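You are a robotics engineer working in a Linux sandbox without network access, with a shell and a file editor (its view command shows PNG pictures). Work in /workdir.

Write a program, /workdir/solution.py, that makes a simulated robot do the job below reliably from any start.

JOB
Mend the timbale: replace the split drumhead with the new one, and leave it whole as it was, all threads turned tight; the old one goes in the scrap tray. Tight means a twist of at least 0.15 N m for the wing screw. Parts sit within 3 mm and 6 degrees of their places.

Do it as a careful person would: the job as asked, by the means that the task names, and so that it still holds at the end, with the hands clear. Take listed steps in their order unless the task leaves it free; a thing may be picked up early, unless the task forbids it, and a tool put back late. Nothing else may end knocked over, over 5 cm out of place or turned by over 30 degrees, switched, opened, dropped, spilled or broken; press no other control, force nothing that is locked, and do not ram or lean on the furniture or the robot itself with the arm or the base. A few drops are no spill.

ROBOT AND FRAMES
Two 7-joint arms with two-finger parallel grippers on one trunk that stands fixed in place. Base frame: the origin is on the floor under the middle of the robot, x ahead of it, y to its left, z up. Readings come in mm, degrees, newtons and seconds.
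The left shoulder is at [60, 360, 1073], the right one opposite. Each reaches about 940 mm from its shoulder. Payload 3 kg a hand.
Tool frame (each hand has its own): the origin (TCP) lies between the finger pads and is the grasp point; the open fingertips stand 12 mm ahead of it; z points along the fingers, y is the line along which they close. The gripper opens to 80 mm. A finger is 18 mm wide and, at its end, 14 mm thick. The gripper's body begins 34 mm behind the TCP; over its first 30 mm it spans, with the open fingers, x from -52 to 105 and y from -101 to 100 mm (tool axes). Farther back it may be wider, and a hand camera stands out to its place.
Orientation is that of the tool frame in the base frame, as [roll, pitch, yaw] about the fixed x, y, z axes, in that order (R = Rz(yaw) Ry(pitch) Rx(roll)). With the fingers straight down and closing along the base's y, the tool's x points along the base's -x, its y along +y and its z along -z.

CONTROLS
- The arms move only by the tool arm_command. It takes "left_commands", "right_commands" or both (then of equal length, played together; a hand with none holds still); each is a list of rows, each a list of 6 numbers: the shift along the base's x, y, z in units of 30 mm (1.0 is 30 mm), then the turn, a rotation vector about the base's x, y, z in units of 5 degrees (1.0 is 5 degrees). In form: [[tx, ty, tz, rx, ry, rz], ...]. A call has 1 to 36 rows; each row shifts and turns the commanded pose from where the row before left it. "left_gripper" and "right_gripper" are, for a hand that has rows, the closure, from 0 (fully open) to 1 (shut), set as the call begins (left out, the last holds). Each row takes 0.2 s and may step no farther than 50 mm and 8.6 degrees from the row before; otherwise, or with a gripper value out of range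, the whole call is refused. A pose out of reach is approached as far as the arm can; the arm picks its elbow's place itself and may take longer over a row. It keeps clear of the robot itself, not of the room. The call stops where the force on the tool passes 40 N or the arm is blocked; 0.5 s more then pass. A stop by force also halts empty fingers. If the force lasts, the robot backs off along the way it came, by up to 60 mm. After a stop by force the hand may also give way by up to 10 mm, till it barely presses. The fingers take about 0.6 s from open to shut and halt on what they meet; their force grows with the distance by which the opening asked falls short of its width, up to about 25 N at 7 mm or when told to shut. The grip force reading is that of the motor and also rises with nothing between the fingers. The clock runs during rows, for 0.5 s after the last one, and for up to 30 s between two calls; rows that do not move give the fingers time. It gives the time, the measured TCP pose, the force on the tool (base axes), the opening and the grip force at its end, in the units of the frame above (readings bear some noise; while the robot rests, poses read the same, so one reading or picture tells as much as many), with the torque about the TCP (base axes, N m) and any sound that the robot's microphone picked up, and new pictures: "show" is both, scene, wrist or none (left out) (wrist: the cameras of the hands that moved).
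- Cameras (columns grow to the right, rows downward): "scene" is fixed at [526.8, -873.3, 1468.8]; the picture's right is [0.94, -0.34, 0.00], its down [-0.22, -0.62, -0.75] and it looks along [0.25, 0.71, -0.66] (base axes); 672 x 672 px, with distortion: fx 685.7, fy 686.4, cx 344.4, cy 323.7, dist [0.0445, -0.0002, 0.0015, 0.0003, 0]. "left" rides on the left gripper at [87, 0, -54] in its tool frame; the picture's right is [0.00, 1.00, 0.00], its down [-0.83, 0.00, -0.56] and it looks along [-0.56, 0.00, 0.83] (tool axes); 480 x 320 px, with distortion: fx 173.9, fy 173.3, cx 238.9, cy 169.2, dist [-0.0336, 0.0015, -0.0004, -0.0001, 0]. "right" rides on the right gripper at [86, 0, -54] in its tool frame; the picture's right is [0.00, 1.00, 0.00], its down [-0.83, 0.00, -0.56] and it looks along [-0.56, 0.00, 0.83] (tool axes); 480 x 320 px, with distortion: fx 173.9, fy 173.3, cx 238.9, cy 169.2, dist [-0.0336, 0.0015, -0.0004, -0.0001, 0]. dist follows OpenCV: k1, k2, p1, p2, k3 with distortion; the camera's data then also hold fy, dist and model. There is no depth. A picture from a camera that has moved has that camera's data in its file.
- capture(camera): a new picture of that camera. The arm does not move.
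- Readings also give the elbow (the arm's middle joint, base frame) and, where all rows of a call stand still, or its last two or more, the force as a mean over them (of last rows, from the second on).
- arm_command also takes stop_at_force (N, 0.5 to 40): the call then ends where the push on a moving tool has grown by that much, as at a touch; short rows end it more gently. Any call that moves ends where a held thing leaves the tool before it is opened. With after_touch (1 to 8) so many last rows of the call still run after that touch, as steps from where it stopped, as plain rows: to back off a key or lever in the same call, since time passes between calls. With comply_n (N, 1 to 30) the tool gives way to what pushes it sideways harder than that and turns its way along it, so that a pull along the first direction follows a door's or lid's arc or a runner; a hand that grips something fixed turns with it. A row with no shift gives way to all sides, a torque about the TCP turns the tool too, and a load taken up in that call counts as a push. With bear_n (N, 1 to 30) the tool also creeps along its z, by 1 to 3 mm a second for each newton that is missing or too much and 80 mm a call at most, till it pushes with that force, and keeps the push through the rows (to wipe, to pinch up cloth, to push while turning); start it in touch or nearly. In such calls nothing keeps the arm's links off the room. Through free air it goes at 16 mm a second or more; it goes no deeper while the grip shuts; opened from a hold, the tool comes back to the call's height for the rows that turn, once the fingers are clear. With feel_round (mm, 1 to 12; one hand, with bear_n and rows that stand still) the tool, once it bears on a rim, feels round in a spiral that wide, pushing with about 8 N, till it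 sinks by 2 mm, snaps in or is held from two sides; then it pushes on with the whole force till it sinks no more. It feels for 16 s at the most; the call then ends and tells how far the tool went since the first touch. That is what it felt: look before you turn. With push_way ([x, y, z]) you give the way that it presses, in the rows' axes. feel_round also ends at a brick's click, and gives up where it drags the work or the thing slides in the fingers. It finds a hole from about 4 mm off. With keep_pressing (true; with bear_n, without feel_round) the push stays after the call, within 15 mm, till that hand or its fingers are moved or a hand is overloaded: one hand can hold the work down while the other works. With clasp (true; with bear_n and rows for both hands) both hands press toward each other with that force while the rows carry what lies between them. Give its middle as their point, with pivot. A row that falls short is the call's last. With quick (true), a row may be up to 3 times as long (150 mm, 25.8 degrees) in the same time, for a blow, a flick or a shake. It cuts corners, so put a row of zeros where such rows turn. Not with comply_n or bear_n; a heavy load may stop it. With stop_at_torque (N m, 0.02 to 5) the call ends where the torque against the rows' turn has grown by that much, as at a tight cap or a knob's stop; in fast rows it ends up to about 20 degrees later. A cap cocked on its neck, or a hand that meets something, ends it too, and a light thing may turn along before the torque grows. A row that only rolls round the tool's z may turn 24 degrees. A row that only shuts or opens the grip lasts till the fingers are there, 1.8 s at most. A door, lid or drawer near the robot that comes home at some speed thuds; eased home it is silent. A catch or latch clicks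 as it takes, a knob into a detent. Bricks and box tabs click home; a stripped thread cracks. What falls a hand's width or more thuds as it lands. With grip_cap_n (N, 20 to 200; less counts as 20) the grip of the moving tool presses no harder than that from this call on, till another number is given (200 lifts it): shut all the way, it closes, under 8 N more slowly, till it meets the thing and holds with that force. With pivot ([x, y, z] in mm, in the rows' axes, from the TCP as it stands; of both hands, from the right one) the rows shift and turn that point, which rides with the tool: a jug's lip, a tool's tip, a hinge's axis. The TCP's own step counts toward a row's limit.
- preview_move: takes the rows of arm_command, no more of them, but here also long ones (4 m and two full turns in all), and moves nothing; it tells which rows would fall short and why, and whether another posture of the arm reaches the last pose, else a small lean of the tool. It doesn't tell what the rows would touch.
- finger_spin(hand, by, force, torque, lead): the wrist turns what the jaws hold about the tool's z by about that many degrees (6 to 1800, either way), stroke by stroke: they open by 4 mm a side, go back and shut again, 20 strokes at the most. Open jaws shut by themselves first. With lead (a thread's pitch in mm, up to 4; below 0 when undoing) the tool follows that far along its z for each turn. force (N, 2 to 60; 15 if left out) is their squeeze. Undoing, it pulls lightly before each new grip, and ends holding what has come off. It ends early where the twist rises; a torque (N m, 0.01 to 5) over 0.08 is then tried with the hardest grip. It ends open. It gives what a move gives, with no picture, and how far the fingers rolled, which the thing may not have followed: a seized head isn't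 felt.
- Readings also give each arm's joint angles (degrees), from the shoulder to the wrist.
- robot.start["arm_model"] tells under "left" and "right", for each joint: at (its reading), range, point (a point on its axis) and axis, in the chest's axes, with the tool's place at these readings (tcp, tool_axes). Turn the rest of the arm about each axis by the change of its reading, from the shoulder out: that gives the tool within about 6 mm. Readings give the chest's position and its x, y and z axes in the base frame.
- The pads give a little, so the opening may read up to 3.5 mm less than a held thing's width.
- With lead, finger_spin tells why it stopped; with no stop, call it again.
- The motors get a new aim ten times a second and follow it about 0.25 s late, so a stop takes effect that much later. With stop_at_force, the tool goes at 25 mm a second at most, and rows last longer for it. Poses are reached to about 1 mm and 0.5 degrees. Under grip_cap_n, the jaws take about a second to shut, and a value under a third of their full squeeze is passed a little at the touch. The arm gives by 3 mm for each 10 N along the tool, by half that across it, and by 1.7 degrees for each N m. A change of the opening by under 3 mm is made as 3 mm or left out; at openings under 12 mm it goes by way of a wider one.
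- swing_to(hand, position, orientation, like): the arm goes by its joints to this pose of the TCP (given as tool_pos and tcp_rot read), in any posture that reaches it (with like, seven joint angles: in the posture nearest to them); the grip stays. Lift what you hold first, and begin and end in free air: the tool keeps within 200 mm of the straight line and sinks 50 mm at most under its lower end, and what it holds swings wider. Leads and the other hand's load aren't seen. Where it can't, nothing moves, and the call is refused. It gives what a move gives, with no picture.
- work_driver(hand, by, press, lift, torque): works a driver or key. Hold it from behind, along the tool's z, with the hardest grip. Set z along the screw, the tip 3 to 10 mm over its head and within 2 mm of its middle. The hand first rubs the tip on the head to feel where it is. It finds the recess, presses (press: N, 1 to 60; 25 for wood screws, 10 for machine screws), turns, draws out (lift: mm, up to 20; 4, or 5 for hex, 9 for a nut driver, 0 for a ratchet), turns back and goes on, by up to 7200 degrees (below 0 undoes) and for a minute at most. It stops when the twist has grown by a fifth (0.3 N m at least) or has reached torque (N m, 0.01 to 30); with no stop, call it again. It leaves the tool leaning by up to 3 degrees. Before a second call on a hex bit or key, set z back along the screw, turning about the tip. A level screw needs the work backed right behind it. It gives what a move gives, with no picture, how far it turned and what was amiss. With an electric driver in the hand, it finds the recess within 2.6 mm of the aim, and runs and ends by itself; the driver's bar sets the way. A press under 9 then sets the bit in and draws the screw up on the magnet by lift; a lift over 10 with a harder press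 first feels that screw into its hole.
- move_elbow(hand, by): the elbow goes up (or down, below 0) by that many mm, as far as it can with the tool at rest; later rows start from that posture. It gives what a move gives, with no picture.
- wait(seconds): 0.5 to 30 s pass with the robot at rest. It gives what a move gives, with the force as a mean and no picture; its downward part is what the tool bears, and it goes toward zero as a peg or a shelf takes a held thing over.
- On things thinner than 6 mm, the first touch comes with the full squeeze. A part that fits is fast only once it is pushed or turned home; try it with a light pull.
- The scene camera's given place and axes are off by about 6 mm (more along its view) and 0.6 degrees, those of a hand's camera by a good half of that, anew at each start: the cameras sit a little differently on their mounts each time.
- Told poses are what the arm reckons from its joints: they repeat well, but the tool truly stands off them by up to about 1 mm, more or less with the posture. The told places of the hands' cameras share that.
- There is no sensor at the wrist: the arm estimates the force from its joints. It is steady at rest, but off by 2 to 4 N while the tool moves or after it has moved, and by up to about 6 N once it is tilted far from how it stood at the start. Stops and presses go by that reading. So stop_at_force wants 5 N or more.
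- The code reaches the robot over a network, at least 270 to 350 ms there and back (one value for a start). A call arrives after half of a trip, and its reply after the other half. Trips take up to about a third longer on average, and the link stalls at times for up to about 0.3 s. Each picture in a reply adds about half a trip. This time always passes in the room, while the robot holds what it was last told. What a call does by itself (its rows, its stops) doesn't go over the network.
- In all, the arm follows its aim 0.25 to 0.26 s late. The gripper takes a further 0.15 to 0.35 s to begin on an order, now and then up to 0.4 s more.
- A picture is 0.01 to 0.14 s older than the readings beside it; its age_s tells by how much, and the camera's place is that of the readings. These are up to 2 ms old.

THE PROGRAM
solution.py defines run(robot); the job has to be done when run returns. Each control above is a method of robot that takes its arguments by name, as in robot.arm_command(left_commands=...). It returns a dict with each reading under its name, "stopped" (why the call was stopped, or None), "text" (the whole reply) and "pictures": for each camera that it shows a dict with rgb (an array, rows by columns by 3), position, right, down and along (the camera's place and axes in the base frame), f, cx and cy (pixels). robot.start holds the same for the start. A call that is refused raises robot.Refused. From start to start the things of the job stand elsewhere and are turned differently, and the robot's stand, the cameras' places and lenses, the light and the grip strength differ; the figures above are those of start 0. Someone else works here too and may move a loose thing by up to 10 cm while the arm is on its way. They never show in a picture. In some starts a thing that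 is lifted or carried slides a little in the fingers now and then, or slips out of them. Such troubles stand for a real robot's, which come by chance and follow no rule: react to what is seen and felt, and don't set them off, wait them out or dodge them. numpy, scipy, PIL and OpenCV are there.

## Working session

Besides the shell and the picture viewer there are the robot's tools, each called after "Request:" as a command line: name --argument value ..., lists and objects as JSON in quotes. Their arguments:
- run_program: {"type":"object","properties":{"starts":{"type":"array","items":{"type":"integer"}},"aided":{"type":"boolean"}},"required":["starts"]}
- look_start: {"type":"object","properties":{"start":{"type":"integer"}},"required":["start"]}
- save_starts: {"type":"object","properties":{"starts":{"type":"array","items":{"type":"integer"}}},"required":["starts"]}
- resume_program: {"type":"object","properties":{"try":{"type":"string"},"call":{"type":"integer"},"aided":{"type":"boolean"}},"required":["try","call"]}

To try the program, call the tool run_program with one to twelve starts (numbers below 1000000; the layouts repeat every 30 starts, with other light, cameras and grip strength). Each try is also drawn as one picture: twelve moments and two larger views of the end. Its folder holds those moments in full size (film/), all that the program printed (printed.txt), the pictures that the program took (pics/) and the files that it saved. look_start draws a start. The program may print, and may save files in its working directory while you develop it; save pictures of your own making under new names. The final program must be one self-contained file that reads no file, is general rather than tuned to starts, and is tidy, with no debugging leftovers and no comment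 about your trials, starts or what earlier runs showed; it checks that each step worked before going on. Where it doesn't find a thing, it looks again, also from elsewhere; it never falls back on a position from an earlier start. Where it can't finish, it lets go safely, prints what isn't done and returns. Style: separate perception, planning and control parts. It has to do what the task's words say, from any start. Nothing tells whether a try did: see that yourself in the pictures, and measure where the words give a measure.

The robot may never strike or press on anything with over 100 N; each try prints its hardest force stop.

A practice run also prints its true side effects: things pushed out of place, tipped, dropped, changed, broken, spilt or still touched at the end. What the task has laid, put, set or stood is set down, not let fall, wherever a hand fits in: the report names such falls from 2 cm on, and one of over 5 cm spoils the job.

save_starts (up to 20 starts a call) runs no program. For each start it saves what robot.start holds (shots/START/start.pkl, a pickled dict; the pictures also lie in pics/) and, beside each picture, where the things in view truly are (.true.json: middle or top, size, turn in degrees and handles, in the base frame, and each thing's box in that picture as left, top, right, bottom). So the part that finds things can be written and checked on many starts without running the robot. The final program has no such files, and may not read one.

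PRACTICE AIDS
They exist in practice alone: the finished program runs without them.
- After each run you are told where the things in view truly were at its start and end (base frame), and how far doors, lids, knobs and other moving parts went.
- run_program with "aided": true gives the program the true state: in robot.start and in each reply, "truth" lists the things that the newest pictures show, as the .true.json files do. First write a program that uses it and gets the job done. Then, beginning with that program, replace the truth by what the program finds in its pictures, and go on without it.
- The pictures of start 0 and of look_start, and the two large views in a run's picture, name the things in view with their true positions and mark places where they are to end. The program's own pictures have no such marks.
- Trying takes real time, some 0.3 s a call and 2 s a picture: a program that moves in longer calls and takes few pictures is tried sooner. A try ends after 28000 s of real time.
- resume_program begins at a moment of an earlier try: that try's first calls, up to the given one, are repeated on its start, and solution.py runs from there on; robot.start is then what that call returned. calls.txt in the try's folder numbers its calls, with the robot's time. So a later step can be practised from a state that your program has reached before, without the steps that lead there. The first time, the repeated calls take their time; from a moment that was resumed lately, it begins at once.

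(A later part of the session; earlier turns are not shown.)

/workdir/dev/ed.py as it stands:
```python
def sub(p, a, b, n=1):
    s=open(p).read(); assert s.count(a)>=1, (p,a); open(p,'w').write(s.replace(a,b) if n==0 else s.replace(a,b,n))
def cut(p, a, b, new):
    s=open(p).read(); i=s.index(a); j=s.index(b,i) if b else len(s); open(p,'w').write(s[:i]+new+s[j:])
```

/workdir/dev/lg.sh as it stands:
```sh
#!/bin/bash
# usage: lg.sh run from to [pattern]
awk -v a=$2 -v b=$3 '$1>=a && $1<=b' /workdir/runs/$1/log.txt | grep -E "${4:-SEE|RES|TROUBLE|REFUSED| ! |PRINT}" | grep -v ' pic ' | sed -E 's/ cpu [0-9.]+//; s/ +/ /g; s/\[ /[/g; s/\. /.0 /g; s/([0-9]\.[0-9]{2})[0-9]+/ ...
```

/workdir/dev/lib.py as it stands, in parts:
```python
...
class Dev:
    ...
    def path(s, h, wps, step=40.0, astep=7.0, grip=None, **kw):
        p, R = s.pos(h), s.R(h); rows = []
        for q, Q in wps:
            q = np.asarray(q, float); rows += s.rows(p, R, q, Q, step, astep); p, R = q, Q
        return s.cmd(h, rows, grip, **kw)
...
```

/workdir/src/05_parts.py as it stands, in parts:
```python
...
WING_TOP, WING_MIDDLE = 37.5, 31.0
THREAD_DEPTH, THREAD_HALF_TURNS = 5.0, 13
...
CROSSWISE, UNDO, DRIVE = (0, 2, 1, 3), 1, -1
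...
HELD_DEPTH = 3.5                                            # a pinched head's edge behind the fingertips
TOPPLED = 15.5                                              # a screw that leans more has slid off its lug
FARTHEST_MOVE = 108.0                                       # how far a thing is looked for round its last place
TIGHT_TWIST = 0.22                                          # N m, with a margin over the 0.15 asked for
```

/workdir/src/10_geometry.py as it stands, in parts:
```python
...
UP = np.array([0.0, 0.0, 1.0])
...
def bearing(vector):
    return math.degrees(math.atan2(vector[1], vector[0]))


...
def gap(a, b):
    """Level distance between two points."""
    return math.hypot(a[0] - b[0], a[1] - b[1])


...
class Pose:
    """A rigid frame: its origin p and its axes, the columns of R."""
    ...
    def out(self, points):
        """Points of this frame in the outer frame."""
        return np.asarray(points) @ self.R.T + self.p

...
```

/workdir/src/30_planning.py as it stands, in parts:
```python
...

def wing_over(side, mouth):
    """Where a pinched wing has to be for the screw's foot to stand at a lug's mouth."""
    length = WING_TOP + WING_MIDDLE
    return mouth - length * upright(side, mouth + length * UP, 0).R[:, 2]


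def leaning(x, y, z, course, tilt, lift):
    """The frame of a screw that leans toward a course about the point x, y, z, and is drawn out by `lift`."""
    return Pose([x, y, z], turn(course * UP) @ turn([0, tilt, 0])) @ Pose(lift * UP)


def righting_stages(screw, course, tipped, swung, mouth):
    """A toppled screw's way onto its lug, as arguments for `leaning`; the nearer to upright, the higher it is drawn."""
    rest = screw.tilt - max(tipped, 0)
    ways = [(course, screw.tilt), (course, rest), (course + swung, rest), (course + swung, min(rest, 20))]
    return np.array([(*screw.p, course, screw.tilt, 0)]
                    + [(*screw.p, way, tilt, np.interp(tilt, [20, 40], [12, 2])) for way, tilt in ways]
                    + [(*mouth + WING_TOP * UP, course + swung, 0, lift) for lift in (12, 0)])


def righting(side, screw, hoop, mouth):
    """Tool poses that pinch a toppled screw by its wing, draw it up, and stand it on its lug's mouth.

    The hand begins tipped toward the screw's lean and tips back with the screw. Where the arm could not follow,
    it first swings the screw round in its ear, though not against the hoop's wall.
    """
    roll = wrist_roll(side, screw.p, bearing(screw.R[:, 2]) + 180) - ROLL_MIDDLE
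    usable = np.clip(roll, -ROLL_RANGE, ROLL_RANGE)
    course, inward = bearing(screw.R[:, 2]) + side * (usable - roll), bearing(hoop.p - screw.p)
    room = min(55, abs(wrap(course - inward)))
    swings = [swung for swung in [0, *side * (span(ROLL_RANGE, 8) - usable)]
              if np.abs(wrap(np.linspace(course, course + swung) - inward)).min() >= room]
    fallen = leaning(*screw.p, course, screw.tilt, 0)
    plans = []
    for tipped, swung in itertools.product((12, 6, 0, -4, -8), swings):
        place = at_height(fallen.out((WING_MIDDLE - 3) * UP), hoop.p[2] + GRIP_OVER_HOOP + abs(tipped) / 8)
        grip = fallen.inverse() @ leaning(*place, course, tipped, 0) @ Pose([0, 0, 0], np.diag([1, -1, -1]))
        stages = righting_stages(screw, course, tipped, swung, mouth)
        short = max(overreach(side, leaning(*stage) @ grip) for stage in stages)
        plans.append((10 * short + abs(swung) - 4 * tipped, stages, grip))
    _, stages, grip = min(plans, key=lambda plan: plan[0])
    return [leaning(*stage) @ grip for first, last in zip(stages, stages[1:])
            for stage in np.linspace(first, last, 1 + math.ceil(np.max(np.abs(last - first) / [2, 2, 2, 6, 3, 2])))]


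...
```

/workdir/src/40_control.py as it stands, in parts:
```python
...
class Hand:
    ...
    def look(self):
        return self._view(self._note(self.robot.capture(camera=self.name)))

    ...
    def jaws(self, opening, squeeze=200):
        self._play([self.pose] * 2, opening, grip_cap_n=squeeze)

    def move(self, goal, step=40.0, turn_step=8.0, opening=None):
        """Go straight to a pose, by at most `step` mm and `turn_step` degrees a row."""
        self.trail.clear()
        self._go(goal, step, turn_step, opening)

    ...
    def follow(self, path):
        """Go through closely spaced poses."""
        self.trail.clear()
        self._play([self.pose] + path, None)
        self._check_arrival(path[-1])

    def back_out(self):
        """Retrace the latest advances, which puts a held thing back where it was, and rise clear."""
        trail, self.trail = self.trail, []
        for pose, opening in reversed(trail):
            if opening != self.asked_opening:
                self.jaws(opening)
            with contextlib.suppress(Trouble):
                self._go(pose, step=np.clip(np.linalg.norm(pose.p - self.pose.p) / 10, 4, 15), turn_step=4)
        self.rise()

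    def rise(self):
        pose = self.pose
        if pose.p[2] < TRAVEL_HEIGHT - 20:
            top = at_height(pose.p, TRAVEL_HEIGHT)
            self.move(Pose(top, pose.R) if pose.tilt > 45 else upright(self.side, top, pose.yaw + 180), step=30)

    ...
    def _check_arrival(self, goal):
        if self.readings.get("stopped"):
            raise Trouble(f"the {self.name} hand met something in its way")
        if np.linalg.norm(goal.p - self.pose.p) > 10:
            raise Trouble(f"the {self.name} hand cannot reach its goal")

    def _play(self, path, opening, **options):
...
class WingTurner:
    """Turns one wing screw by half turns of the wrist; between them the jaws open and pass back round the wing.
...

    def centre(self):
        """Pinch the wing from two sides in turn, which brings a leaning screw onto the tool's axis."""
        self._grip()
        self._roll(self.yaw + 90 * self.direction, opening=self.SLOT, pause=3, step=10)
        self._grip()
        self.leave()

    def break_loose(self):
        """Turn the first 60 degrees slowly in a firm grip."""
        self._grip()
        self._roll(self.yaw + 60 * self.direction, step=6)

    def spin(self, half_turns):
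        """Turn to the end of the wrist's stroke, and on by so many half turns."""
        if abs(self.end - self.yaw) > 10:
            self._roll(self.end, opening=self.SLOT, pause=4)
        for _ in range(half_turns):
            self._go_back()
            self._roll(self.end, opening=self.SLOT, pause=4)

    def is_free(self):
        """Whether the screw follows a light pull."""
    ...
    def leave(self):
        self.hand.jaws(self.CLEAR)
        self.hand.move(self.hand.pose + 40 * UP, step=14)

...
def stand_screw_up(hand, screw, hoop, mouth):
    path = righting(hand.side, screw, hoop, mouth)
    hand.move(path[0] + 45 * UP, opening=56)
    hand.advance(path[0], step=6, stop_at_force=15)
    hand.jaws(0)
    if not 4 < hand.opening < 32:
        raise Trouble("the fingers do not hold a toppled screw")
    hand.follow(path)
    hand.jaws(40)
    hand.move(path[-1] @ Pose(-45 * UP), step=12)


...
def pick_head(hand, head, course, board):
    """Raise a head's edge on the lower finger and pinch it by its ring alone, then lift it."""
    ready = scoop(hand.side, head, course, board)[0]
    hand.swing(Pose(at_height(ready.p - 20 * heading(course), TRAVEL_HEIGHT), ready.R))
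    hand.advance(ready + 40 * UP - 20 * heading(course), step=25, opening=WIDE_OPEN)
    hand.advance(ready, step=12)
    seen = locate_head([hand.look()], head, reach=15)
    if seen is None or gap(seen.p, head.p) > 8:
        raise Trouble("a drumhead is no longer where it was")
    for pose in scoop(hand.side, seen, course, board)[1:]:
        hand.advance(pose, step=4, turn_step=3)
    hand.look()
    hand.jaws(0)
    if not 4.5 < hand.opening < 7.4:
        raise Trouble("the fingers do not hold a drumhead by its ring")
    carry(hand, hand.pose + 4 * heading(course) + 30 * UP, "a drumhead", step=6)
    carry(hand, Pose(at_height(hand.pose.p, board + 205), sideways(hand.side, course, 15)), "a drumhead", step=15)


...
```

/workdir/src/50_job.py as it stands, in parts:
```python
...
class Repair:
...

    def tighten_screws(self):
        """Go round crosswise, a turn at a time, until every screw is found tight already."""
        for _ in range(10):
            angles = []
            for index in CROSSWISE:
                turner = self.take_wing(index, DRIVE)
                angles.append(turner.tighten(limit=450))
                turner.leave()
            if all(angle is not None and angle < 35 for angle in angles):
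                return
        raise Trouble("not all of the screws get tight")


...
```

```bash
cd /workdir; W=150 dev/lg.sh 020_start1 380 560 "tighten|RES" | sed -E 's/ q \[[^]]*\]//; s/DR .*//' | head -120
```

```text
 380 1018.0 .0 tighten>_grip>jaws l [759.2,27.0,870.6] [179.9,0.1,-154.7] o 5.5 F [2.3,0.7,1.7] Tz 0.07 
 381 1019.9 .0 tighten>_roll>roll l [759.2,26.6,870.5] [179.9,0.1,175.4] o 5.5 F [1.6,0.6,1.3] Tz 0.0 
 382 1022.4 .0 tighten>_roll>roll l [758.9,26.4,870.4] [180.0,0.1,145.3] o 5.5 F [-0.1,0.4,-0.2] Tz 0.04 
 383 1024.3 .0 tighten>_roll>roll l [758.6,26.1,870.3] [180.0,0.1,115.4] o 5.5 F [-0.9,0.4,1.7] Tz 0.02 
 384 1026.4 .0 tighten>_roll>roll l [758.3,26.0,870.2] [180.0,0.1,85.3] o 5.5 F [0.8,-0.4,0.5] Tz 0.02 
 385 1028.3 .0 tighten>_roll>roll l [757.9,26.1,870.2] [180.0,0.2,55.2] o 5.5 F [0.3,-2.2,0.7] Tz 0.06 
 386 1030.1 .0 tighten>_roll>roll l [757.9,26.4,870.1] [179.9,0.1,25.4] o 5.5 F [-3.2,-1.6,0.9] Tz -0.05 
 387 1034.0 .0 _go_back>_roll>roll l [759.9,26.4,870.7] [179.9,-0.2,-154.0] o 35.4 F [2.4,-0.9,-0.6] Tz -0.07 
 388 1036.8 .0 tighten>_grip>jaws l [759.6,26.7,870.5] [179.8,-0.1,-154.5] o 5.5 F [4.1,0.2,-0.1] Tz -0.03 
 389 1038.9 .0 tighten>_roll>roll l [759.6,26.4,870.4] [179.9,-0.1,175.3] o 5.5 F [3.1,-0.1,-1.3] Tz -0.04 
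 390 1040.8 .0 tighten>_roll>roll l [759.4,26.2,870.6] [179.9,-0.1,145.2] o 5.5 F [1.8,0.4,2.6] Tz -0.05 
 391 1042.7 .0 tighten>_roll>roll l [759.1,25.9,870.6] [180.0,-0.3,115.4] o 5.5 F [-0.1,-1.6,1.2] Tz -0.09 
 392 1044.7 .0 tighten>_roll>roll l [758.7,25.9,870.3] [-179.9,-0.3,85.3] o 5.5 F [-1.0,-3.0,0.2] Tz 0.04 
 393 1046.6 .0 tighten>_roll>roll l [758.8,26.0,870.2] [-179.9,-0.2,55.4] o 5.5 F [-0.2,-2.6,-1.6] Tz -0.03 
 394 1048.7 .0 tighten>_roll>roll l [758.9,26.3,870.2] [-179.6,-0.3,25.5] o 5.5 F [0.6,0.6,0.2] Tz -0.06 
 395 1051.9 .0 _go_back>_roll>roll l [760.0,26.0,869.8] [-179.9,0.1,-154.6] o 35.4 F [0.8,0.1,-2.0] Tz -0.15 
 396 1054.9 .0 tighten>_grip>jaws l [759.9,26.4,869.9] [-179.9,0.2,-154.7] o 5.5 F [3.3,2.9,-2.3] Tz -0.11 
 397 1056.7 .0 tighten>_roll>roll l [759.9,26.3,869.8] [-180.0,0.2,175.3] o 5.5 F [3.0,1.6,0.9] Tz -0.14 
 398 1058.6 .0 tighten>_roll>roll l [759.9,26.3,869.8] [-180.0,0.1,145.2] o 5.5 F [1.6,0.1,0.2] Tz -0.05 
 399 1060.4 .0 tighten>_roll>roll l [759.8,26.2,869.7] [-180.0,0.1,115.5] o 5.5 F [1.2,0.4,-1.3] Tz 0.01 
 399 1060.4 RES tighten None
 400 1061.9 .0 tighten_screws>leave>jaws l [759.8,26.2,869.7] [-180.0,0.1,115.6] o 35.4 F [1.0,0.8,-1.5] Tz 0.03 
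 401 1063.3 .0 tighten_screws>leave>move l [759.7,26.5,909.7] [-180.0,0.2,115.6] o 35.4 F [1.8,-0.3,0.1] Tz -0.05 
 402 1065.0 .0 _experiment>tighten_screws>swing>rise>move l [759.7,25.8,1019.9] [179.6,0.0,115.5] o 35.4 F [2.9,1.0,0.9] Tz 0.02 q [17 50 18 51 -14 80
 403 1068.9 .0 hand_for>go_home>swing l [449.9,420.2,1050.6] [180.0,0.2,-179.9] o 35.4 F [2.3,-1.0,0.3] Tz -0.03 
 404 1071.8 .0 look_at_screw>survey>move r [629.3,-122.8,915.2] [-180.0,0.3,119.9] o 80.0 F [0.4,-0.2,-0.7] Tz 0.03 
 406 1075.9 .0 look_at_screw>survey>move r [629.0,-123.2,915.2] [-179.9,-0.2,-139.6] o 80.0 F [1.5,1.4,-0.2] Tz 0.01 
 408 1079.7 .0 look_at_screw>survey>move r [629.5,-123.1,915.2] [179.8,-0.1,-45.1] o 80.0 F [0.4,0.5,-0.4] Tz 0.13 
 410 1083.3 .0 take_wing>__init__>move r [628.4,-122.7,906.4] [179.9,0.3,-87.6] o 36.3 F [1.1,1.0,-0.7] Tz 0.06 
 411 1085.6 .0 take_wing>__init__>advance r [629.0,-121.9,869.4] [-179.8,0.0,-87.3] o 36.3 F [1.2,-0.2,-1.3] Tz 0.09 
 412 1088.3 .0 tighten>_grip>jaws r [629.0,-121.7,869.9] [-179.8,0.0,-86.7] o 5.5 F [-0.2,0.5,-0.7] Tz 0.11 
 413 1089.5 ! tighten>_roll>roll r [629.0,-122.1,869.9] [-179.9,0.0,-87.6] o 5.5 F [0.0,0.0,-0.9] Tz 0.45 stopped in row 
 414 1090.9 .0 tighten_screws>tighten>load r [629.0,-122.1,869.9] [-179.9,0.1,-87.7] o 5.5 F [0.2,-1.0,-1.1] Tz 0.42 
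 414 1090.9 RES load (1.1,0.42)
 415 1092.3 .0 tighten_screws>tighten>jaws r [629.0,-122.1,869.9] [-179.9,0.0,-88.2] o 35.6 F [0.6,0.5,-1.5] Tz 0.09 
 416 1093.7 .0 tighten_screws>tighten>load r [629.0,-122.1,869.9] [-179.9,0.0,-88.2] o 35.6 F [0.6,0.7,-1.3] Tz 0.09 
 416 1093.7 RES load (1.3,0.09)
 416 1093.7 RES tighten 2.0
 417 1094.8 .0 tighten_screws>leave>jaws r [629.0,-122.1,869.9] [-179.9,0.0,-88.2] o 35.6 F [0.6,0.5,-1.2] Tz 0.09 
 418 1096.2 .0 tighten_screws>leave>move r [629.1,-121.7,909.5] [-179.9,0.1,-88.2] o 35.6 F [0.0,0.7,-0.7] Tz 0.03 
 419 1097.9 .0 _experiment>tighten_screws>swing>rise>move r [628.7,-121.9,1020.8] [-179.9,0.1,-88.3] o 35.6 F [1.3,-0.9,-0.8] Tz 0.03 q [-18 19 44 107
 420 1100.2 .0 hand_for>go_home>swing r [449.9,-420.2,1050.3] [-179.9,0.0,180.0] o 35.6 F [0.4,0.7,-0.7] Tz 0.12 
 421 1104.3 .0 look_at_screw>survey>move l [620.9,18.0,914.7] [-179.9,-0.3,-120.2] o 79.8 F [-0.4,1.3,-1.5] Tz -0.04 
 423 1109.0 .0 look_at_screw>survey>move l [618.8,15.8,912.4] [179.6,0.3,140.3] o 79.8 F [-0.8,0.1,0.7] Tz -0.02 
 425 1112.8 .0 look_at_screw>survey>move l [620.7,16.9,913.5] [180.0,-0.3,44.6] o 79.8 F [-0.1,-2.5,1.1] Tz -0.01 
 427 1119.5 .0 take_wing>__init__>move l [620.0,16.5,906.1] [-179.7,0.1,-162.0] o 36.3 F [1.7,0.4,0.7] Tz 0.12 
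 428 1121.8 .0 take_wing>__init__>advance l [620.0,17.2,869.5] [-179.7,0.1,-162.2] o 36.3 F [2.1,0.0,3.2] Tz 0.17 
 429 1124.1 .0 tighten>_grip>jaws l [620.0,17.7,869.6] [-179.8,0.0,-162.2] o 6.4 F [2.6,-0.7,2.9] Tz 0.11 
 430 1125.9 .0 tighten>_roll>roll l [619.9,17.9,869.2] [179.8,0.1,167.7] o 6.4 F [-2.8,2.0,1.7] Tz 0.03 
 431 1127.8 .0 tighten>_roll>roll l [619.9,17.9,869.1] [179.8,0.1,137.9] o 6.4 F [-1.8,-0.1,0.7] Tz 0.04 
 432 1129.8 .0 tighten>_roll>roll l [620.0,17.9,869.1] [179.8,0.1,107.9] o 6.4 F [0.5,0.6,0.6] Tz 0.09 
 433 1131.9 .0 tighten>_roll>roll l [619.9,17.8,869.0] [179.8,0.0,77.8] o 6.4 F [1.3,0.2,0.1] Tz -0.03 
 434 1133.8 .0 tighten>_roll>roll l [619.9,17.8,868.9] [179.9,-0.1,47.9] o 6.4 F [2.1,0.5,0.5] Tz 0.06 
 435 1136.0 .0 tighten>_roll>roll l [619.8,18.0,868.9] [-180.0,-0.2,17.9] o 6.4 F [-1.3,1.7,0.6] Tz 0.15 
 436 1139.0 .0 _go_back>_roll>roll l [620.9,17.3,870.8] [-179.8,-0.2,-161.6] o 35.4 F [1.0,-1.2,-0.7] Tz -0.1 
 437 1141.8 .0 tighten>_grip>jaws l [620.5,17.8,870.6] [180.0,-0.2,-162.0] o 5.5 F [-1.1,2.3,1.3] Tz -0.05 
 438 1143.8 .0 tighten>_roll>roll l [620.5,17.7,870.5] [179.9,-0.3,167.9] o 5.5 F [-0.6,4.4,-0.3] Tz -0.05 
 439 1145.9 .0 tighten>_roll>roll l [620.4,17.6,870.4] [180.0,-0.2,137.8] o 5.5 F [-0.5,3.1,1.2] Tz -0.02 
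 440 1147.8 .0 tighten>_roll>roll l [620.0,17.7,870.4] [-179.5,-0.2,107.9] o 5.5 F [0.0,3.3,1.4] Tz 0.02 
 441 1149.9 .0 tighten>_roll>roll l [619.8,17.6,870.3] [-179.5,0.2,77.7] o 5.5 F [-2.9,-0.1,-0.4] Tz 0.07 
 442 1151.7 .0 tighten>_roll>roll l [619.8,17.6,870.3] [-179.8,0.4,47.8] o 5.5 F [-2.4,2.2,0.5] Tz -0.01 
 443 1153.5 .0 tighten>_roll>roll l [619.8,17.8,870.2] [180.0,0.5,17.9] o 5.5 F [-1.8,0.5,-0.4] Tz 0.02 
 444 1157.0 .0 _go_back>_roll>roll l [620.3,16.0,870.8] [179.9,0.3,-161.9] o 35.4 F [1.0,-0.8,-0.9] Tz -0.05 
 445 1160.0 .0 tighten>_grip>jaws l [620.0,17.4,870.7] [179.9,0.1,-162.2] o 5.5 F [-0.3,1.9,0.1] Tz -0.01 
 446 1161.8 .0 tighten>_roll>roll l [620.0,17.2,870.6] [179.8,0.1,168.0] o 5.5 F [-1.2,2.7,-0.6] Tz -0.01 
 447 1163.9 .0 tighten>_roll>roll l [620.0,17.1,870.6] [179.8,0.0,137.9] o 5.5 F [-3.4,-0.1,1.5] Tz -0.12 
 448 1166.3 .0 tighten>_roll>roll l [619.9,17.1,870.5] [-180.0,0.0,107.8] o 5.5 F [-3.0,1.4,2.0] Tz -0.02 
 448 1166.3 RES tighten None
 449 1168.4 .0 tighten_screws>leave>jaws l [619.9,17.1,870.5] [179.9,0.0,107.8] o 35.4 F [0.9,-1.0,1.6] Tz -0.02 
 450 1169.8 .0 tighten_screws>leave>move l [620.8,16.7,910.7] [179.9,0.1,107.8] o 35.4 F [0.7,-0.1,-0.7] Tz -0.09 
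 451 1171.4 .0 _experiment>tighten_screws>swing>rise>move l [620.7,16.7,1019.7] [-179.9,-0.2,107.8] o 35.4 F [1.1,-1.0,-1.4] Tz -0.17 q [-7 29 46 96 -
 452 1174.0 .0 hand_for>go_home>swing l [449.9,420.3,1050.5] [-180.0,0.2,-179.9] o 35.4 F [1.7,-0.4,-0.7] Tz 0.01 
 453 1177.3 .0 look_at_screw>survey>move r [769.5,-113.7,913.1] [-179.9,0.0,119.7] o 80.0 F [0.3,-0.1,-0.1] Tz 0.02 
 455 1181.2 .0 look_at_screw>survey>move r [767.6,-114.6,913.4] [180.0,0.0,-139.3] o 80.0 F [0.6,1.0,0.1] Tz 0.09 
 457 1185.1 .0 look_at_screw>survey>move r [769.0,-112.6,912.9] [179.6,0.1,-45.3] o 80.0 F [0.6,-0.9,-1.4] Tz 0.06 
 459 1189.0 .0 take_wing>__init__>move r [769.1,-114.0,906.7] [-179.9,0.1,-87.1] o 35.6 F [0.6,1.3,-0.3] Tz 0.14 
 460 1191.3 .0 take_wing>__init__>advance r [769.0,-114.3,870.4] [-179.9,0.1,-87.0] o 35.6 F [1.1,0.9,0.2] Tz 0.1 
 461 1194.2 .0 tighten>_grip>jaws r [768.7,-114.4,870.5] [-180.0,0.1,-86.8] o 5.5 F [1.0,0.7,0.0] Tz 0.18 
 462 1195.4 ! tighten>_roll>roll r [768.7,-114.4,870.5] [-179.9,0.1,-88.3] o 5.8 F [1.1,1.1,0.8] Tz 0.46 stopped in row 2 (
 463 1196.8 .0 tighten_screws>tighten>load r [768.7,-114.4,870.5] [-179.9,0.1,-88.5] o 6.0 F [1.4,1.3,0.6] Tz 0.45 
 463 1196.8 RES load (-0.6,0.45)
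 464 1198.3 .0 tighten_screws>tighten>jaws r [768.7,-114.4,870.6] [-179.9,0.1,-89.0] o 35.9 F [1.3,1.0,0.4] Tz 0.09 
 465 1199.6 .0 tighten_screws>tighten>load r [768.7,-114.4,870.5] [-179.9,0.1,-89.0] o 35.9 F [1.3,1.0,0.4] Tz 0.09 
 465 1199.6 RES load (-0.4,0.09)
 465 1199.6 RES tighten 2.0
 466 1200.7 .0 tighten_screws>leave>jaws r [768.7,-114.4,870.6] [-179.9,0.1,-89.0] o 35.9 F [1.2,0.9,0.4] Tz 0.09 
 467 1202.2 .0 tighten_screws>leave>move r [769.1,-114.9,910.3] [180.0,0.1,-89.0] o 35.9 F [1.4,-0.4,-1.3] Tz 0.05 
 468 1204.0 .0 _experiment>tighten_screws>swing>rise>move r [768.3,-114.1,1020.1] [180.0,0.1,-88.9] o 35.9 F [0.3,-0.8,-1.4] Tz 0.05 q [-2 46 34 65 -2
 469 1207.4 .0 hand_for>go_home>swing r [450.1,-420.0,1049.9] [-180.0,0.3,179.9] o 35.9 F [0.9,0.9,-1.2] Tz 0.13 
 470 1211.1 .0 look_at_screw>survey>move l [759.3,24.5,912.2] [179.8,0.0,-120.1] o 80.0 F [1.1,0.2,0.2] Tz -0.07 
 472 1215.0 .0 look_at_screw>survey>move l [759.4,25.7,909.9] [179.9,-0.1,140.0] o 80.0 F [0.4,0.9,0.1] Tz -0.04 
 474 1218.8 .0 look_at_screw>survey>move l [759.6,26.8,911.6] [-179.8,0.0,45.0] o 80.0 F [-1.1,1.2,0.0] Tz -0.18 
 476 1223.1 .0 take_wing>__init__>move l [759.1,25.0,906.6] [-179.9,-0.2,116.3] o 36.1 F [1.1,-0.1,0.5] Tz 0.01 
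 477 1225.4 .0 take_wing>__init__>advance l [759.7,26.0,869.7] [179.9,0.2,115.5] o 36.1 F [0.6,-1.2,-0.2] Tz 0.12 
 478 1227.6 .0 tighten>_grip>jaws l [759.7,26.1,869.8] [179.9,0.2,115.5] o 5.5 F [0.8,-1.0,-0.3] Tz 0.1 
 479 1229.5 .0 tighten>_roll>roll l [759.6,26.0,869.7] [179.9,0.2,86.1] o 5.5 F [1.7,-0.5,2.0] Tz 0.17 
 480 1231.7 .0 tighten>_roll>roll l [759.5,26.1,869.6] [179.7,0.2,55.8] o 5.5 F [2.0,-0.2,0.6] Tz 0.06 
 481 1233.6 .0 tighten>_roll>roll l [759.4,26.1,869.6] [179.5,0.1,25.9] o 5.5 F [2.7,0.2,1.3] Tz 0.1 
 482 1236.7 .0 _go_back>_roll>roll l [760.6,26.1,870.4] [-179.6,-0.2,-153.5] o 35.6 F [2.5,-0.7,-0.3] Tz -0.09 
 483 1239.7 .0 tighten>_grip>jaws l [760.2,26.3,870.3] [-179.9,-0.3,-154.0] o 5.5 F [-2.6,2.6,1.1] Tz -0.06 
 484 1241.8 .0 tighten>_roll>roll l [760.5,26.0,870.2] [-179.8,-0.2,176.1] o 5.5 F [0.9,0.4,0.6] Tz 0.09 
 485 1244.1 ! tighten>_roll>roll l [760.4,25.8,870.2] [180.0,-0.2,159.8] o 5.5 F [-0.2,0.3,-0.1] Tz 0.24 stopped in row 4 (l
 486 1245.4 .0 tighten_screws>tighten>load l [760.4,25.8,870.2] [180.0,-0.2,159.9] o 5.5 F [-0.5,0.0,-0.5] Tz 0.25 
 486 1245.4 RES load (0.5,0.25)
 487 1246.8 .0 tighten_screws>tighten>jaws l [760.5,25.9,870.3] [180.0,-0.2,159.6] o 35.6 F [-0.3,0.7,0.1] Tz 0.02 
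 488 1248.2 .0 tighten_screws>tighten>load l [760.4,25.8,870.2] [180.0,-0.2,159.6] o 35.6 F [-0.4,0.7,0.1] Tz 0.02 
 488 1248.2 RES load (-0.1,0.02)
 488 1248.2 RES tighten 136.14
 489 1249.2 .0 tighten_screws>leave>jaws l [760.4,25.8,870.2] [180.0,-0.2,159.6] o 35.6 F [-0.3,0.6,0.1] Tz 0.01 
 490 1250.7 .0 tighten_screws>leave>move l [760.4,25.7,909.8] [180.0,-0.2,159.6] o 35.6 F [1.4,0.2,-0.3] Tz -0.12 
 491 1252.4 .0 _experiment>tighten_screws>swing>rise>move l [760.7,26.1,1019.6] [180.0,-0.2,159.6] o 35.6 F [2.2,0.2,1.3] Tz 0.0 q [14 52 23 49 -18 82
 492 1256.2 .0 hand_for>go_home>swing l [450.0,420.2,1050.2] [179.8,0.2,-179.9] o 35.6 F [2.7,-0.4,0.4] Tz 0.07 
 493 1259.1 .0 look_at_screw>survey>move r [628.9,-122.4,914.5] [-179.9,0.1,120.0] o 80.0 F [0.8,-0.2,-1.6] Tz 0.08 
 495 1263.2 .0 look_at_screw>survey>move r [629.1,-123.2,915.1] [180.0,-0.2,-140.0] o 80.0 F [0.2,0.2,0.1] Tz 0.09 
 497 1266.9 .0 look_at_screw>survey>move r [629.4,-123.2,915.1] [-180.0,0.0,-44.8] o 80.0 F [0.3,-0.1,-0.2] Tz 0.05 
 499 1270.6 .0 take_wing>__init__>move r [628.7,-123.4,905.9] [-180.0,0.1,-87.4] o 36.3 F [0.5,1.0,-0.7] Tz 0.05 
 500 1272.9 .0 take_wing>__init__>advance r [628.3,-121.2,869.8] [180.0,0.1,-87.2] o 36.3 F [1.9,-0.4,-0.5] Tz 0.12 
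 501 1276.1 .0 tighten>_grip>jaws r [628.5,-121.4,870.1] [-179.9,0.2,-87.0] o 5.5 F [4.3,1.7,-0.9] Tz 0.19 
 502 1277.4 ! tighten>_roll>roll r [628.5,-121.1,870.1] [179.9,-0.1,-88.9] o 6.0 F [1.2,-0.6,-0.4] Tz 0.36 stopped in row
 503 1278.7 .0 tighten_screws>tighten>load r [628.5,-121.1,870.1] [179.9,-0.1,-88.9] o 6.0 F [0.5,-0.9,-0.5] Tz 0.45 
```

```bash
cd /workdir; ls runs/020_start1; cat runs/020_start1/printed.txt | head -40 | cut -c1-400
```

```text
calls.txt
film
film.png
log.txt
pics
printed.txt
solution.py
v000.pkl
v001.pkl
v002.pkl
v003.pkl
v004.pkl
v005.pkl
v006.pkl
v007.pkl
v008.pkl
v009.pkl
v010.pkl
v011.pkl
v012.pkl
v013.pkl
v014.pkl
v015.pkl
v016.pkl
v017.pkl
v018.pkl
v019.pkl
v020.pkl
v021.pkl
v022.pkl
v023.pkl
v024.pkl
v025.pkl
v026.pkl
v027.pkl
v028.pkl
v029.pkl
v030.pkl
v031.pkl
v032.pkl
v033.pkl
v034.pkl
v035.pkl
v036.pkl
v037.pkl
v038.pkl
v039.pkl
v040.pkl
v041.pkl
v042.pkl
v043.pkl
v044.pkl
v045.pkl
v046.pkl
v047.pkl
v048.pkl
v049.pkl
v050.pkl
v051.pkl
v052.pkl
v053.pkl
v054.pkl
v055.pkl
v056.pkl
v057.pkl
v058.pkl
v059.pkl
v060.pkl
v061.pkl
v062.pkl
v063.pkl
v064.pkl
v065.pkl
v066.pkl
v067.pkl
v068.pkl
v069.pkl
v070.pkl
v071.pkl
v072.pkl
v073.pkl
v074.pkl
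v075.pkl
v076.pkl
v077.pkl
v078.pkl
v079.pkl
v080.pkl
v081.pkl
v082.pkl
v083.pkl
v084.pkl
v085.pkl
v086.pkl
v087.pkl
v088.pkl
v089.pkl
v090.pkl
v091.pkl
v092.pkl
v093.pkl
v094.pkl
v095.pkl
v096.pkl
v097.pkl
v098.pkl
v099.pkl
v100.pkl
v101.pkl
v102.pkl
v103.pkl
v104.pkl
v105.pkl
v106.pkl
v107.pkl
v108.pkl
v109.pkl
v110.pkl
v111.pkl
v112.pkl
v113.pkl
v114.pkl
v115.pkl
v116.pkl
v117.pkl
v118.pkl
v119.pkl
v120.pkl
v121.pkl
v122.pkl
v123.pkl
v124.pkl
v125.pkl
v126.pkl
v127.pkl
v128.pkl
v129.pkl
v130.pkl
v131.pkl
v132.pkl
v133.pkl
v134.pkl
v135.pkl
v136.pkl
v137.pkl
v138.pkl
v139.pkl
```

```bash
cd /workdir; W=230 dev/lg.sh 020_start5 128 146 "." | sed -E 's/DR .*//' ; echo; grep -hE "RES (load|is_free)" runs/020_start{1,3,9}/log.txt | awk '{ if ($4=="load") {a=b; b=substr($5,2)+0} else printf "%s:%.1f ", $5, b-a }'
```

```text
 129 367.9 .0 measure>survey>move r [688.6,-12.3,944.1] [179.9,0.2,-91.9] o 80.1 F [0.2,1.7,-0.3] Tz 0.07 q [4 42 33 82 -24 63 -46] 
 131 371.6 .0 measure>survey>move r [690.0,-13.5,944.7] [-179.8,-0.3,-5.2] o 80.1 F [-0.1,0.1,0.8] Tz 0.03 q [-4 47 46 82 -35 66 -128] 
 132 371.6 SEE locate_shell [689.1 -12.5 839.4] yaw 21.5 tilt 0.0 err [0.1 0.5 0.4] dyaw 0.5 | true [689.0 -13.0 839.] tilt 0 top 839.0
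 133 381.0 .0 look_at_screw>survey>move r [780.1,-51.8,913.9] [-179.8,0.0,119.9] o 80.1 F [0.5,1.2,-1.0] Tz -0.02 q [20 56 6 55 -5 69 85] 
 135 385.1 .0 look_at_screw>survey>move r [780.0,-51.6,913.9] [179.7,0.0,-139.6] o 80.1 F [0.8,2.0,-0.4] Tz -0.04 q [12 57 20 55 -17 70 -11] 
 137 389.1 .0 look_at_screw>survey>move r [780.3,-53.6,914.6] [-179.9,0.3,-45.1] o 80.1 F [0.1,2.6,0.0] Tz -0.04 q [5 60 34 55 -30 72 -101] 
 138 389.1 SEE locate_screw [780.0 -52.1 835.7] yaw 7.9 tilt 16.6 err [-1.0 1.9 -0.3] dyaw -0.1 | true [781.0 -54.0 836.] tilt 16 top 877.0
 138 389.1 FIX 3 0 right seen 17 gap 8.9 true 16 877.0 lean-in -144 drum [689.6 -12.6] 21
 139 393.7 .0 _fix>stand_screw_up>move r [787.2,-49.8,915.1] [179.8,0.0,13.8] o 56.1 F [-0.2,3.1,-0.9] Tz -0.03 q [5 65 39 49 -36 76 -159] 
 140 396.3 .0 _fix>stand_screw_up>advance r [787.9,-49.8,871.0] [179.9,0.0,13.7] o 56.1 F [-0.5,1.9,1.1] Tz 0.08 q [5 68 38 49 -37 72 -159] 
 141 398.0 .0 _fix>stand_screw_up>jaws r [788.2,-50.2,871.6] [179.8,0.0,13.7] o 5.1 F [1.8,1.5,2.2] Tz 0.01 q [5 68 38 49 -37 72 -159] 
 142 399.9 ! _fix>stand_screw_up>follow r [789.0,-49.2,874.8] [-179.8,0.1,14.2] o 5.4 F [-4.1,-2.0,22.4] Tz -0.01 q [6 68 38 49 -37 73 -160] stopped in row 5 (right hand): the force on the tool passed its limit at 40 N (the readin
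 142 399.9 TROUBLE the right hand met something in its way _experiment>_fix>stand_screw_up>follow>_check_arrival>_trouble
 143 401.8 .0 back_out>rise>move r [788.2,-49.4,1018.9] [-179.5,-2.9,14.3] o 5.4 F [0.2,1.6,-1.5] Tz -0.02 q [6 58 40 45 -34 82 -161] 
 144 409.1 ! look_at_screw>survey>move r [650.8,-103.4,913.9] [179.9,-0.1,119.7] o 79.5 F [0.9,1.2,-1.9] Tz 0.01 q [20 27 4 106 -2 48 85] heard: thud,thud 
 146 413.1 .0 look_at_screw>survey>move r [650.0,-103.8,913.4] [-179.9,-0.2,-139.5] o 79.5 F [-0.5,1.6,-1.0] Tz 0.08 q [4 29 22 105 -14 49 -8] 

True:0.0 True:-0.1 False:7.2 False:8.8 True:0.1 True:3.3 False:8.1 False:10.4 True:2.5 True:-0.4 False:8.3 False:8.3 
```

```bash
cd /workdir; cat dev/x1.py; grep -h " FIX " runs/020*/log.txt | awk '{print $8,$10,$12,$13}' | sort -k3n | tr '\n' ';' | cut -c1-2500
```

```text
# ---------------- experiment: knock screws out of their lugs, and help them back
import random as _r
def _disturb(R, index, tilt):
    hand = R.hand_for(R.ear(index)); hoop = R.hoop.pose
    screw = R.look_at_screw(index, hand, 60)
    if screw.tilt > 1: return
    inward = bearing(hoop.p - screw.p)
    for _ in range(200):
        course = inward + _r.uniform(50, 310); flip = _r.choice([0, 180]); pre = _r.choice([0, tilt])
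        grip = Pose(32 * UP, turn([0, -pre, 0]) @ turn(flip * UP) @ np.diag([1, -1, -1]))
        f = lambda t, l: leaning(*screw.p, course, t, l) @ grip
        if overreach(hand.side, f(0, 10)) + overreach(hand.side, f(tilt, 10)) < 3 and abs(wrist_roll(hand.side, screw.p, f(0, 0).yaw + 180) + 45) < 130 and abs(wrap(course - screw.yaw, 180)) < 55: break
    _log('DISTURB', index, 'tilt', tilt, 'from inward', round(course - inward))
    hand.move(f(0, 0) + 40 * UP, opening=44); hand.move(f(0, 0), step=8); hand.jaws(0)
    hand.follow([f(0, l) for l in (3, 6, 9)] + [f(t, 9) for t in np.linspace(0, tilt, 7)] + [f(tilt, l) for l in (7, 5, 3, 2)])
    hand.jaws(44); hand.move(hand.pose + 45 * UP, step=12)
def _fix(R, index):
    for n in range(6):
        hand = R.hand_for(R.ear(index)); hoop = R.measure(R.hoop, hand); R.shell.pose = shell_under(hoop, R.board)
        mouth = lug_mouth(R.measure(R.shell, hand), R.ear(index), n); screw = R.look_at_screw(index, hand, 60); wing = screw.out(WING_MIDDLE * UP)
        t = min([t for t in _S['truth'] if t['name'] == 'wing screw'], key=lambda t: gap(t['centre'], screw.p))
        act = 'right' if screw.tilt > TOPPLED else 'centre' if gap(wing, mouth) > 2.8 else 'ok'
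        _log('FIX', index, n, act, 'seen %.0f gap %.1f' % (screw.tilt, gap(wing, mouth)), 'true', t['tilt'], t['foot_top_z'][1], 'lean-in %.0f' % wrap(bearing(wing - mouth) - bearing(hoop.p - mouth)), 'drum', hoop.p[:2], round(hoop.yaw))
        if act == 'ok': return
        if act == 'right': stand_screw_up(hand, screw, hoop, mouth)
        else: WingTurner(hand, wing_over(hand.side, mouth), screw.yaw, hoop, DRIVE).centre()
def _experiment(robot):
    R = Repair(robot); R.search(R.hoop); R.board = R.measure(R.hoop).p[2] + HOOP_DEPTH - SHELL_HEIGHT
    _r.seed(int(abs(robot.start['left_tool_pos'][0]) * 10)); which = [_r.choice([0, 3]), _r.choice([1, 2])]
    R.to_undo = list(which); R.undo_screws()
    for cycle in range(3):
        for index in which:
            try: _disturb(R, index, [18, 7, 18][cycle]); _fix(R, index)
            except (Trouble, robot.Refused):
                for h in R.hands: h.back_out()
    R.to_start = list(which); insist(robot, R.hands, R.start_screws); insist(robot, R.hands, R.tighten_screws)
    for h in R.hands: h.go_home()
_run = _experiment
0 0.4 0 877.0;0 0.4 0 877.0;0 0.6 0 877.0;0 0.6 0 877.0;0 0.6 0 877.0;0 0.7 0 877.0;0 0.7 0 877.0;0 0.7 0 877.0;0 0.7 0 877.0;0 0.7 0 877.0;0 0.7 0 877.0;0 0.8 0 877.0;0 0.8 0 877.0;0 0.8 0 877.0;0 0.8 0 877.0;0 0.9 0 877.0;0 0.9 0 877.0;0 0.9 0 877.0;0 0.9 0 877.0;0 0.9 0 877.0;0 1.0 0 877.0;0 1.2 0 877.0;0 1.2 0 877.0;0 1.3 0 877.0;0 1.7 0 877.0;0 1.9 0 877.0;0 2.3 0 877.0;0 2.4 0 877.0;9 6.0 7 881.0;9 6.3 8 881.0;0 3.8 9 875.0;10 6.7 9 882.0;10 6.2 10 882.0;11 4.7 11 882.0;11 6.9 11 882.0;11 7.2 11 882.0;11 7.3 11 882.0;12 7.7 11 882.0;12 8.2 11 882.0;12 9.3 11 882.0;13 10.5 11 882.0;13 7.9 11 882.0;12 6.0 12 882.0;12 7.5 12 882.0;13 7.3 12 882.0;13 7.4 12 882.0;13 8.0 12 882.0;13 9.2 12 882.0;14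 8.4 12 882.0;14 8.9 12 882.0;13 8.3 13 882.0;14 6.2 13 875.0;14 7.3 13 876.0;13 6.4 15 877.0;16 8.4 15 877.0;17 7.4 15 876.0;17 8.9 16 877.0;18 9.3 16 877.0;17 9.4 17 877.0;17 9.5 17 877.0;18 10.6 18 877.0;20 11.2 20 878.0;21 10.3 20 878.0;31 18.3 31 878.0;36 19.2 36 879.0;41 22.6 40 880.0;43 21.9 42 878.0;43 20.4 43 878.0;
```

```bash
cd /workdir; cat > /tmp/e.py <<'EOF'
exec(open('/workdir/dev/ed.py').read())
P='/workdir/src/30_planning.py'; C='/workdir/src/40_control.py'; J='/workdir/src/50_job.py'; K='/workdir/src/05_parts.py'
cut(P,'def wing_over','def leaning','')
sub(P,'''def righting_stages(screw''','''def beside_lug(screw, mouth):
    """The leaning pose of a screw that has missed its lug's mouth; None if it stands in it."""
    if screw.tilt > 1:
        return screw
    wing = screw.out(WING_MIDDLE * UP)
    return leaning(*wing, bearing(wing - mouth), 8, -WING_MIDDLE) if gap(wing, mouth) > 3 else None


def righting_stages(screw''')
sub(P,'''itertools.product((12, 6, 0, -4, -8), swings)''','''itertools.product((min(12, screw.tilt), 6, 0, -4, -8), swings)''')
sub(P,'A toppled screw\'s way','A leaning screw\'s way')
sub(P,'pinch a toppled screw','pinch a leaning screw')
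cut(K,'TOPPLED =','FARTHEST_MOVE','')
cut(C,'    def centre(self):','    def break_loose','')
sub(C,'''        """Go through closely spaced poses."""
        self.trail.clear()
        self._play([self.pose] + path, None)
        self._check_arrival(path[-1])
''','''        """Go through closely spaced poses, as far as nothing resists."""
        self.trail.clear()
        self._play([self.pose] + path, None, stop_at_force=14)
''')
sub(C,'''which puts a held thing back where it was, and rise clear."""''','''which puts a held thing back where it was; let go and rise clear."""''')
sub(C,'''turn_step=4)
        self.rise()
''','''turn_step=4)
        if self.asked_opening < 20:
            self.jaws(36)
        self.rise()
''')
sub(C,'''    hand.move(path[-1] @ Pose(-45 * UP), step=12)
''','''    hand.rise()
''')
sub(C,'do not hold a toppled screw','do not hold a leaning screw')
sub(C,'''    hand.look()
    hand.jaws(0)
''','''    hand.jaws(0)
''')
cut(J,'''        wing = screw.out(WING_MIDDLE * UP)
        if screw.tilt > TOPPLED''','''    def tighten_screws''','''        astray = beside_lug(screw, mouth)
        if astray:
            stand_screw_up(hand, astray, hoop, mouth)
            return
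        turner = WingTurner(hand, screw.out(WING_MIDDLE * UP), screw.yaw, hoop, DRIVE)
        turner.spin(2)
        if not turner.is_free():
            self.to_start.remove(index)
            turner.spin(THREAD_HALF_TURNS - 7)
        turner.leave()

''')
EOF
python3 /tmp/e.py; dev/build.sh; python3 dev/mock.py; python3 dev/mock.py /tmp/m1.py; dev/build.sh dev/wrap.py
```

```text
1350 solution.py
The timbale is mended.
581 1245.5000000000919
The timbale is mended.
730 1573.8000000001368
1415 solution.py
```

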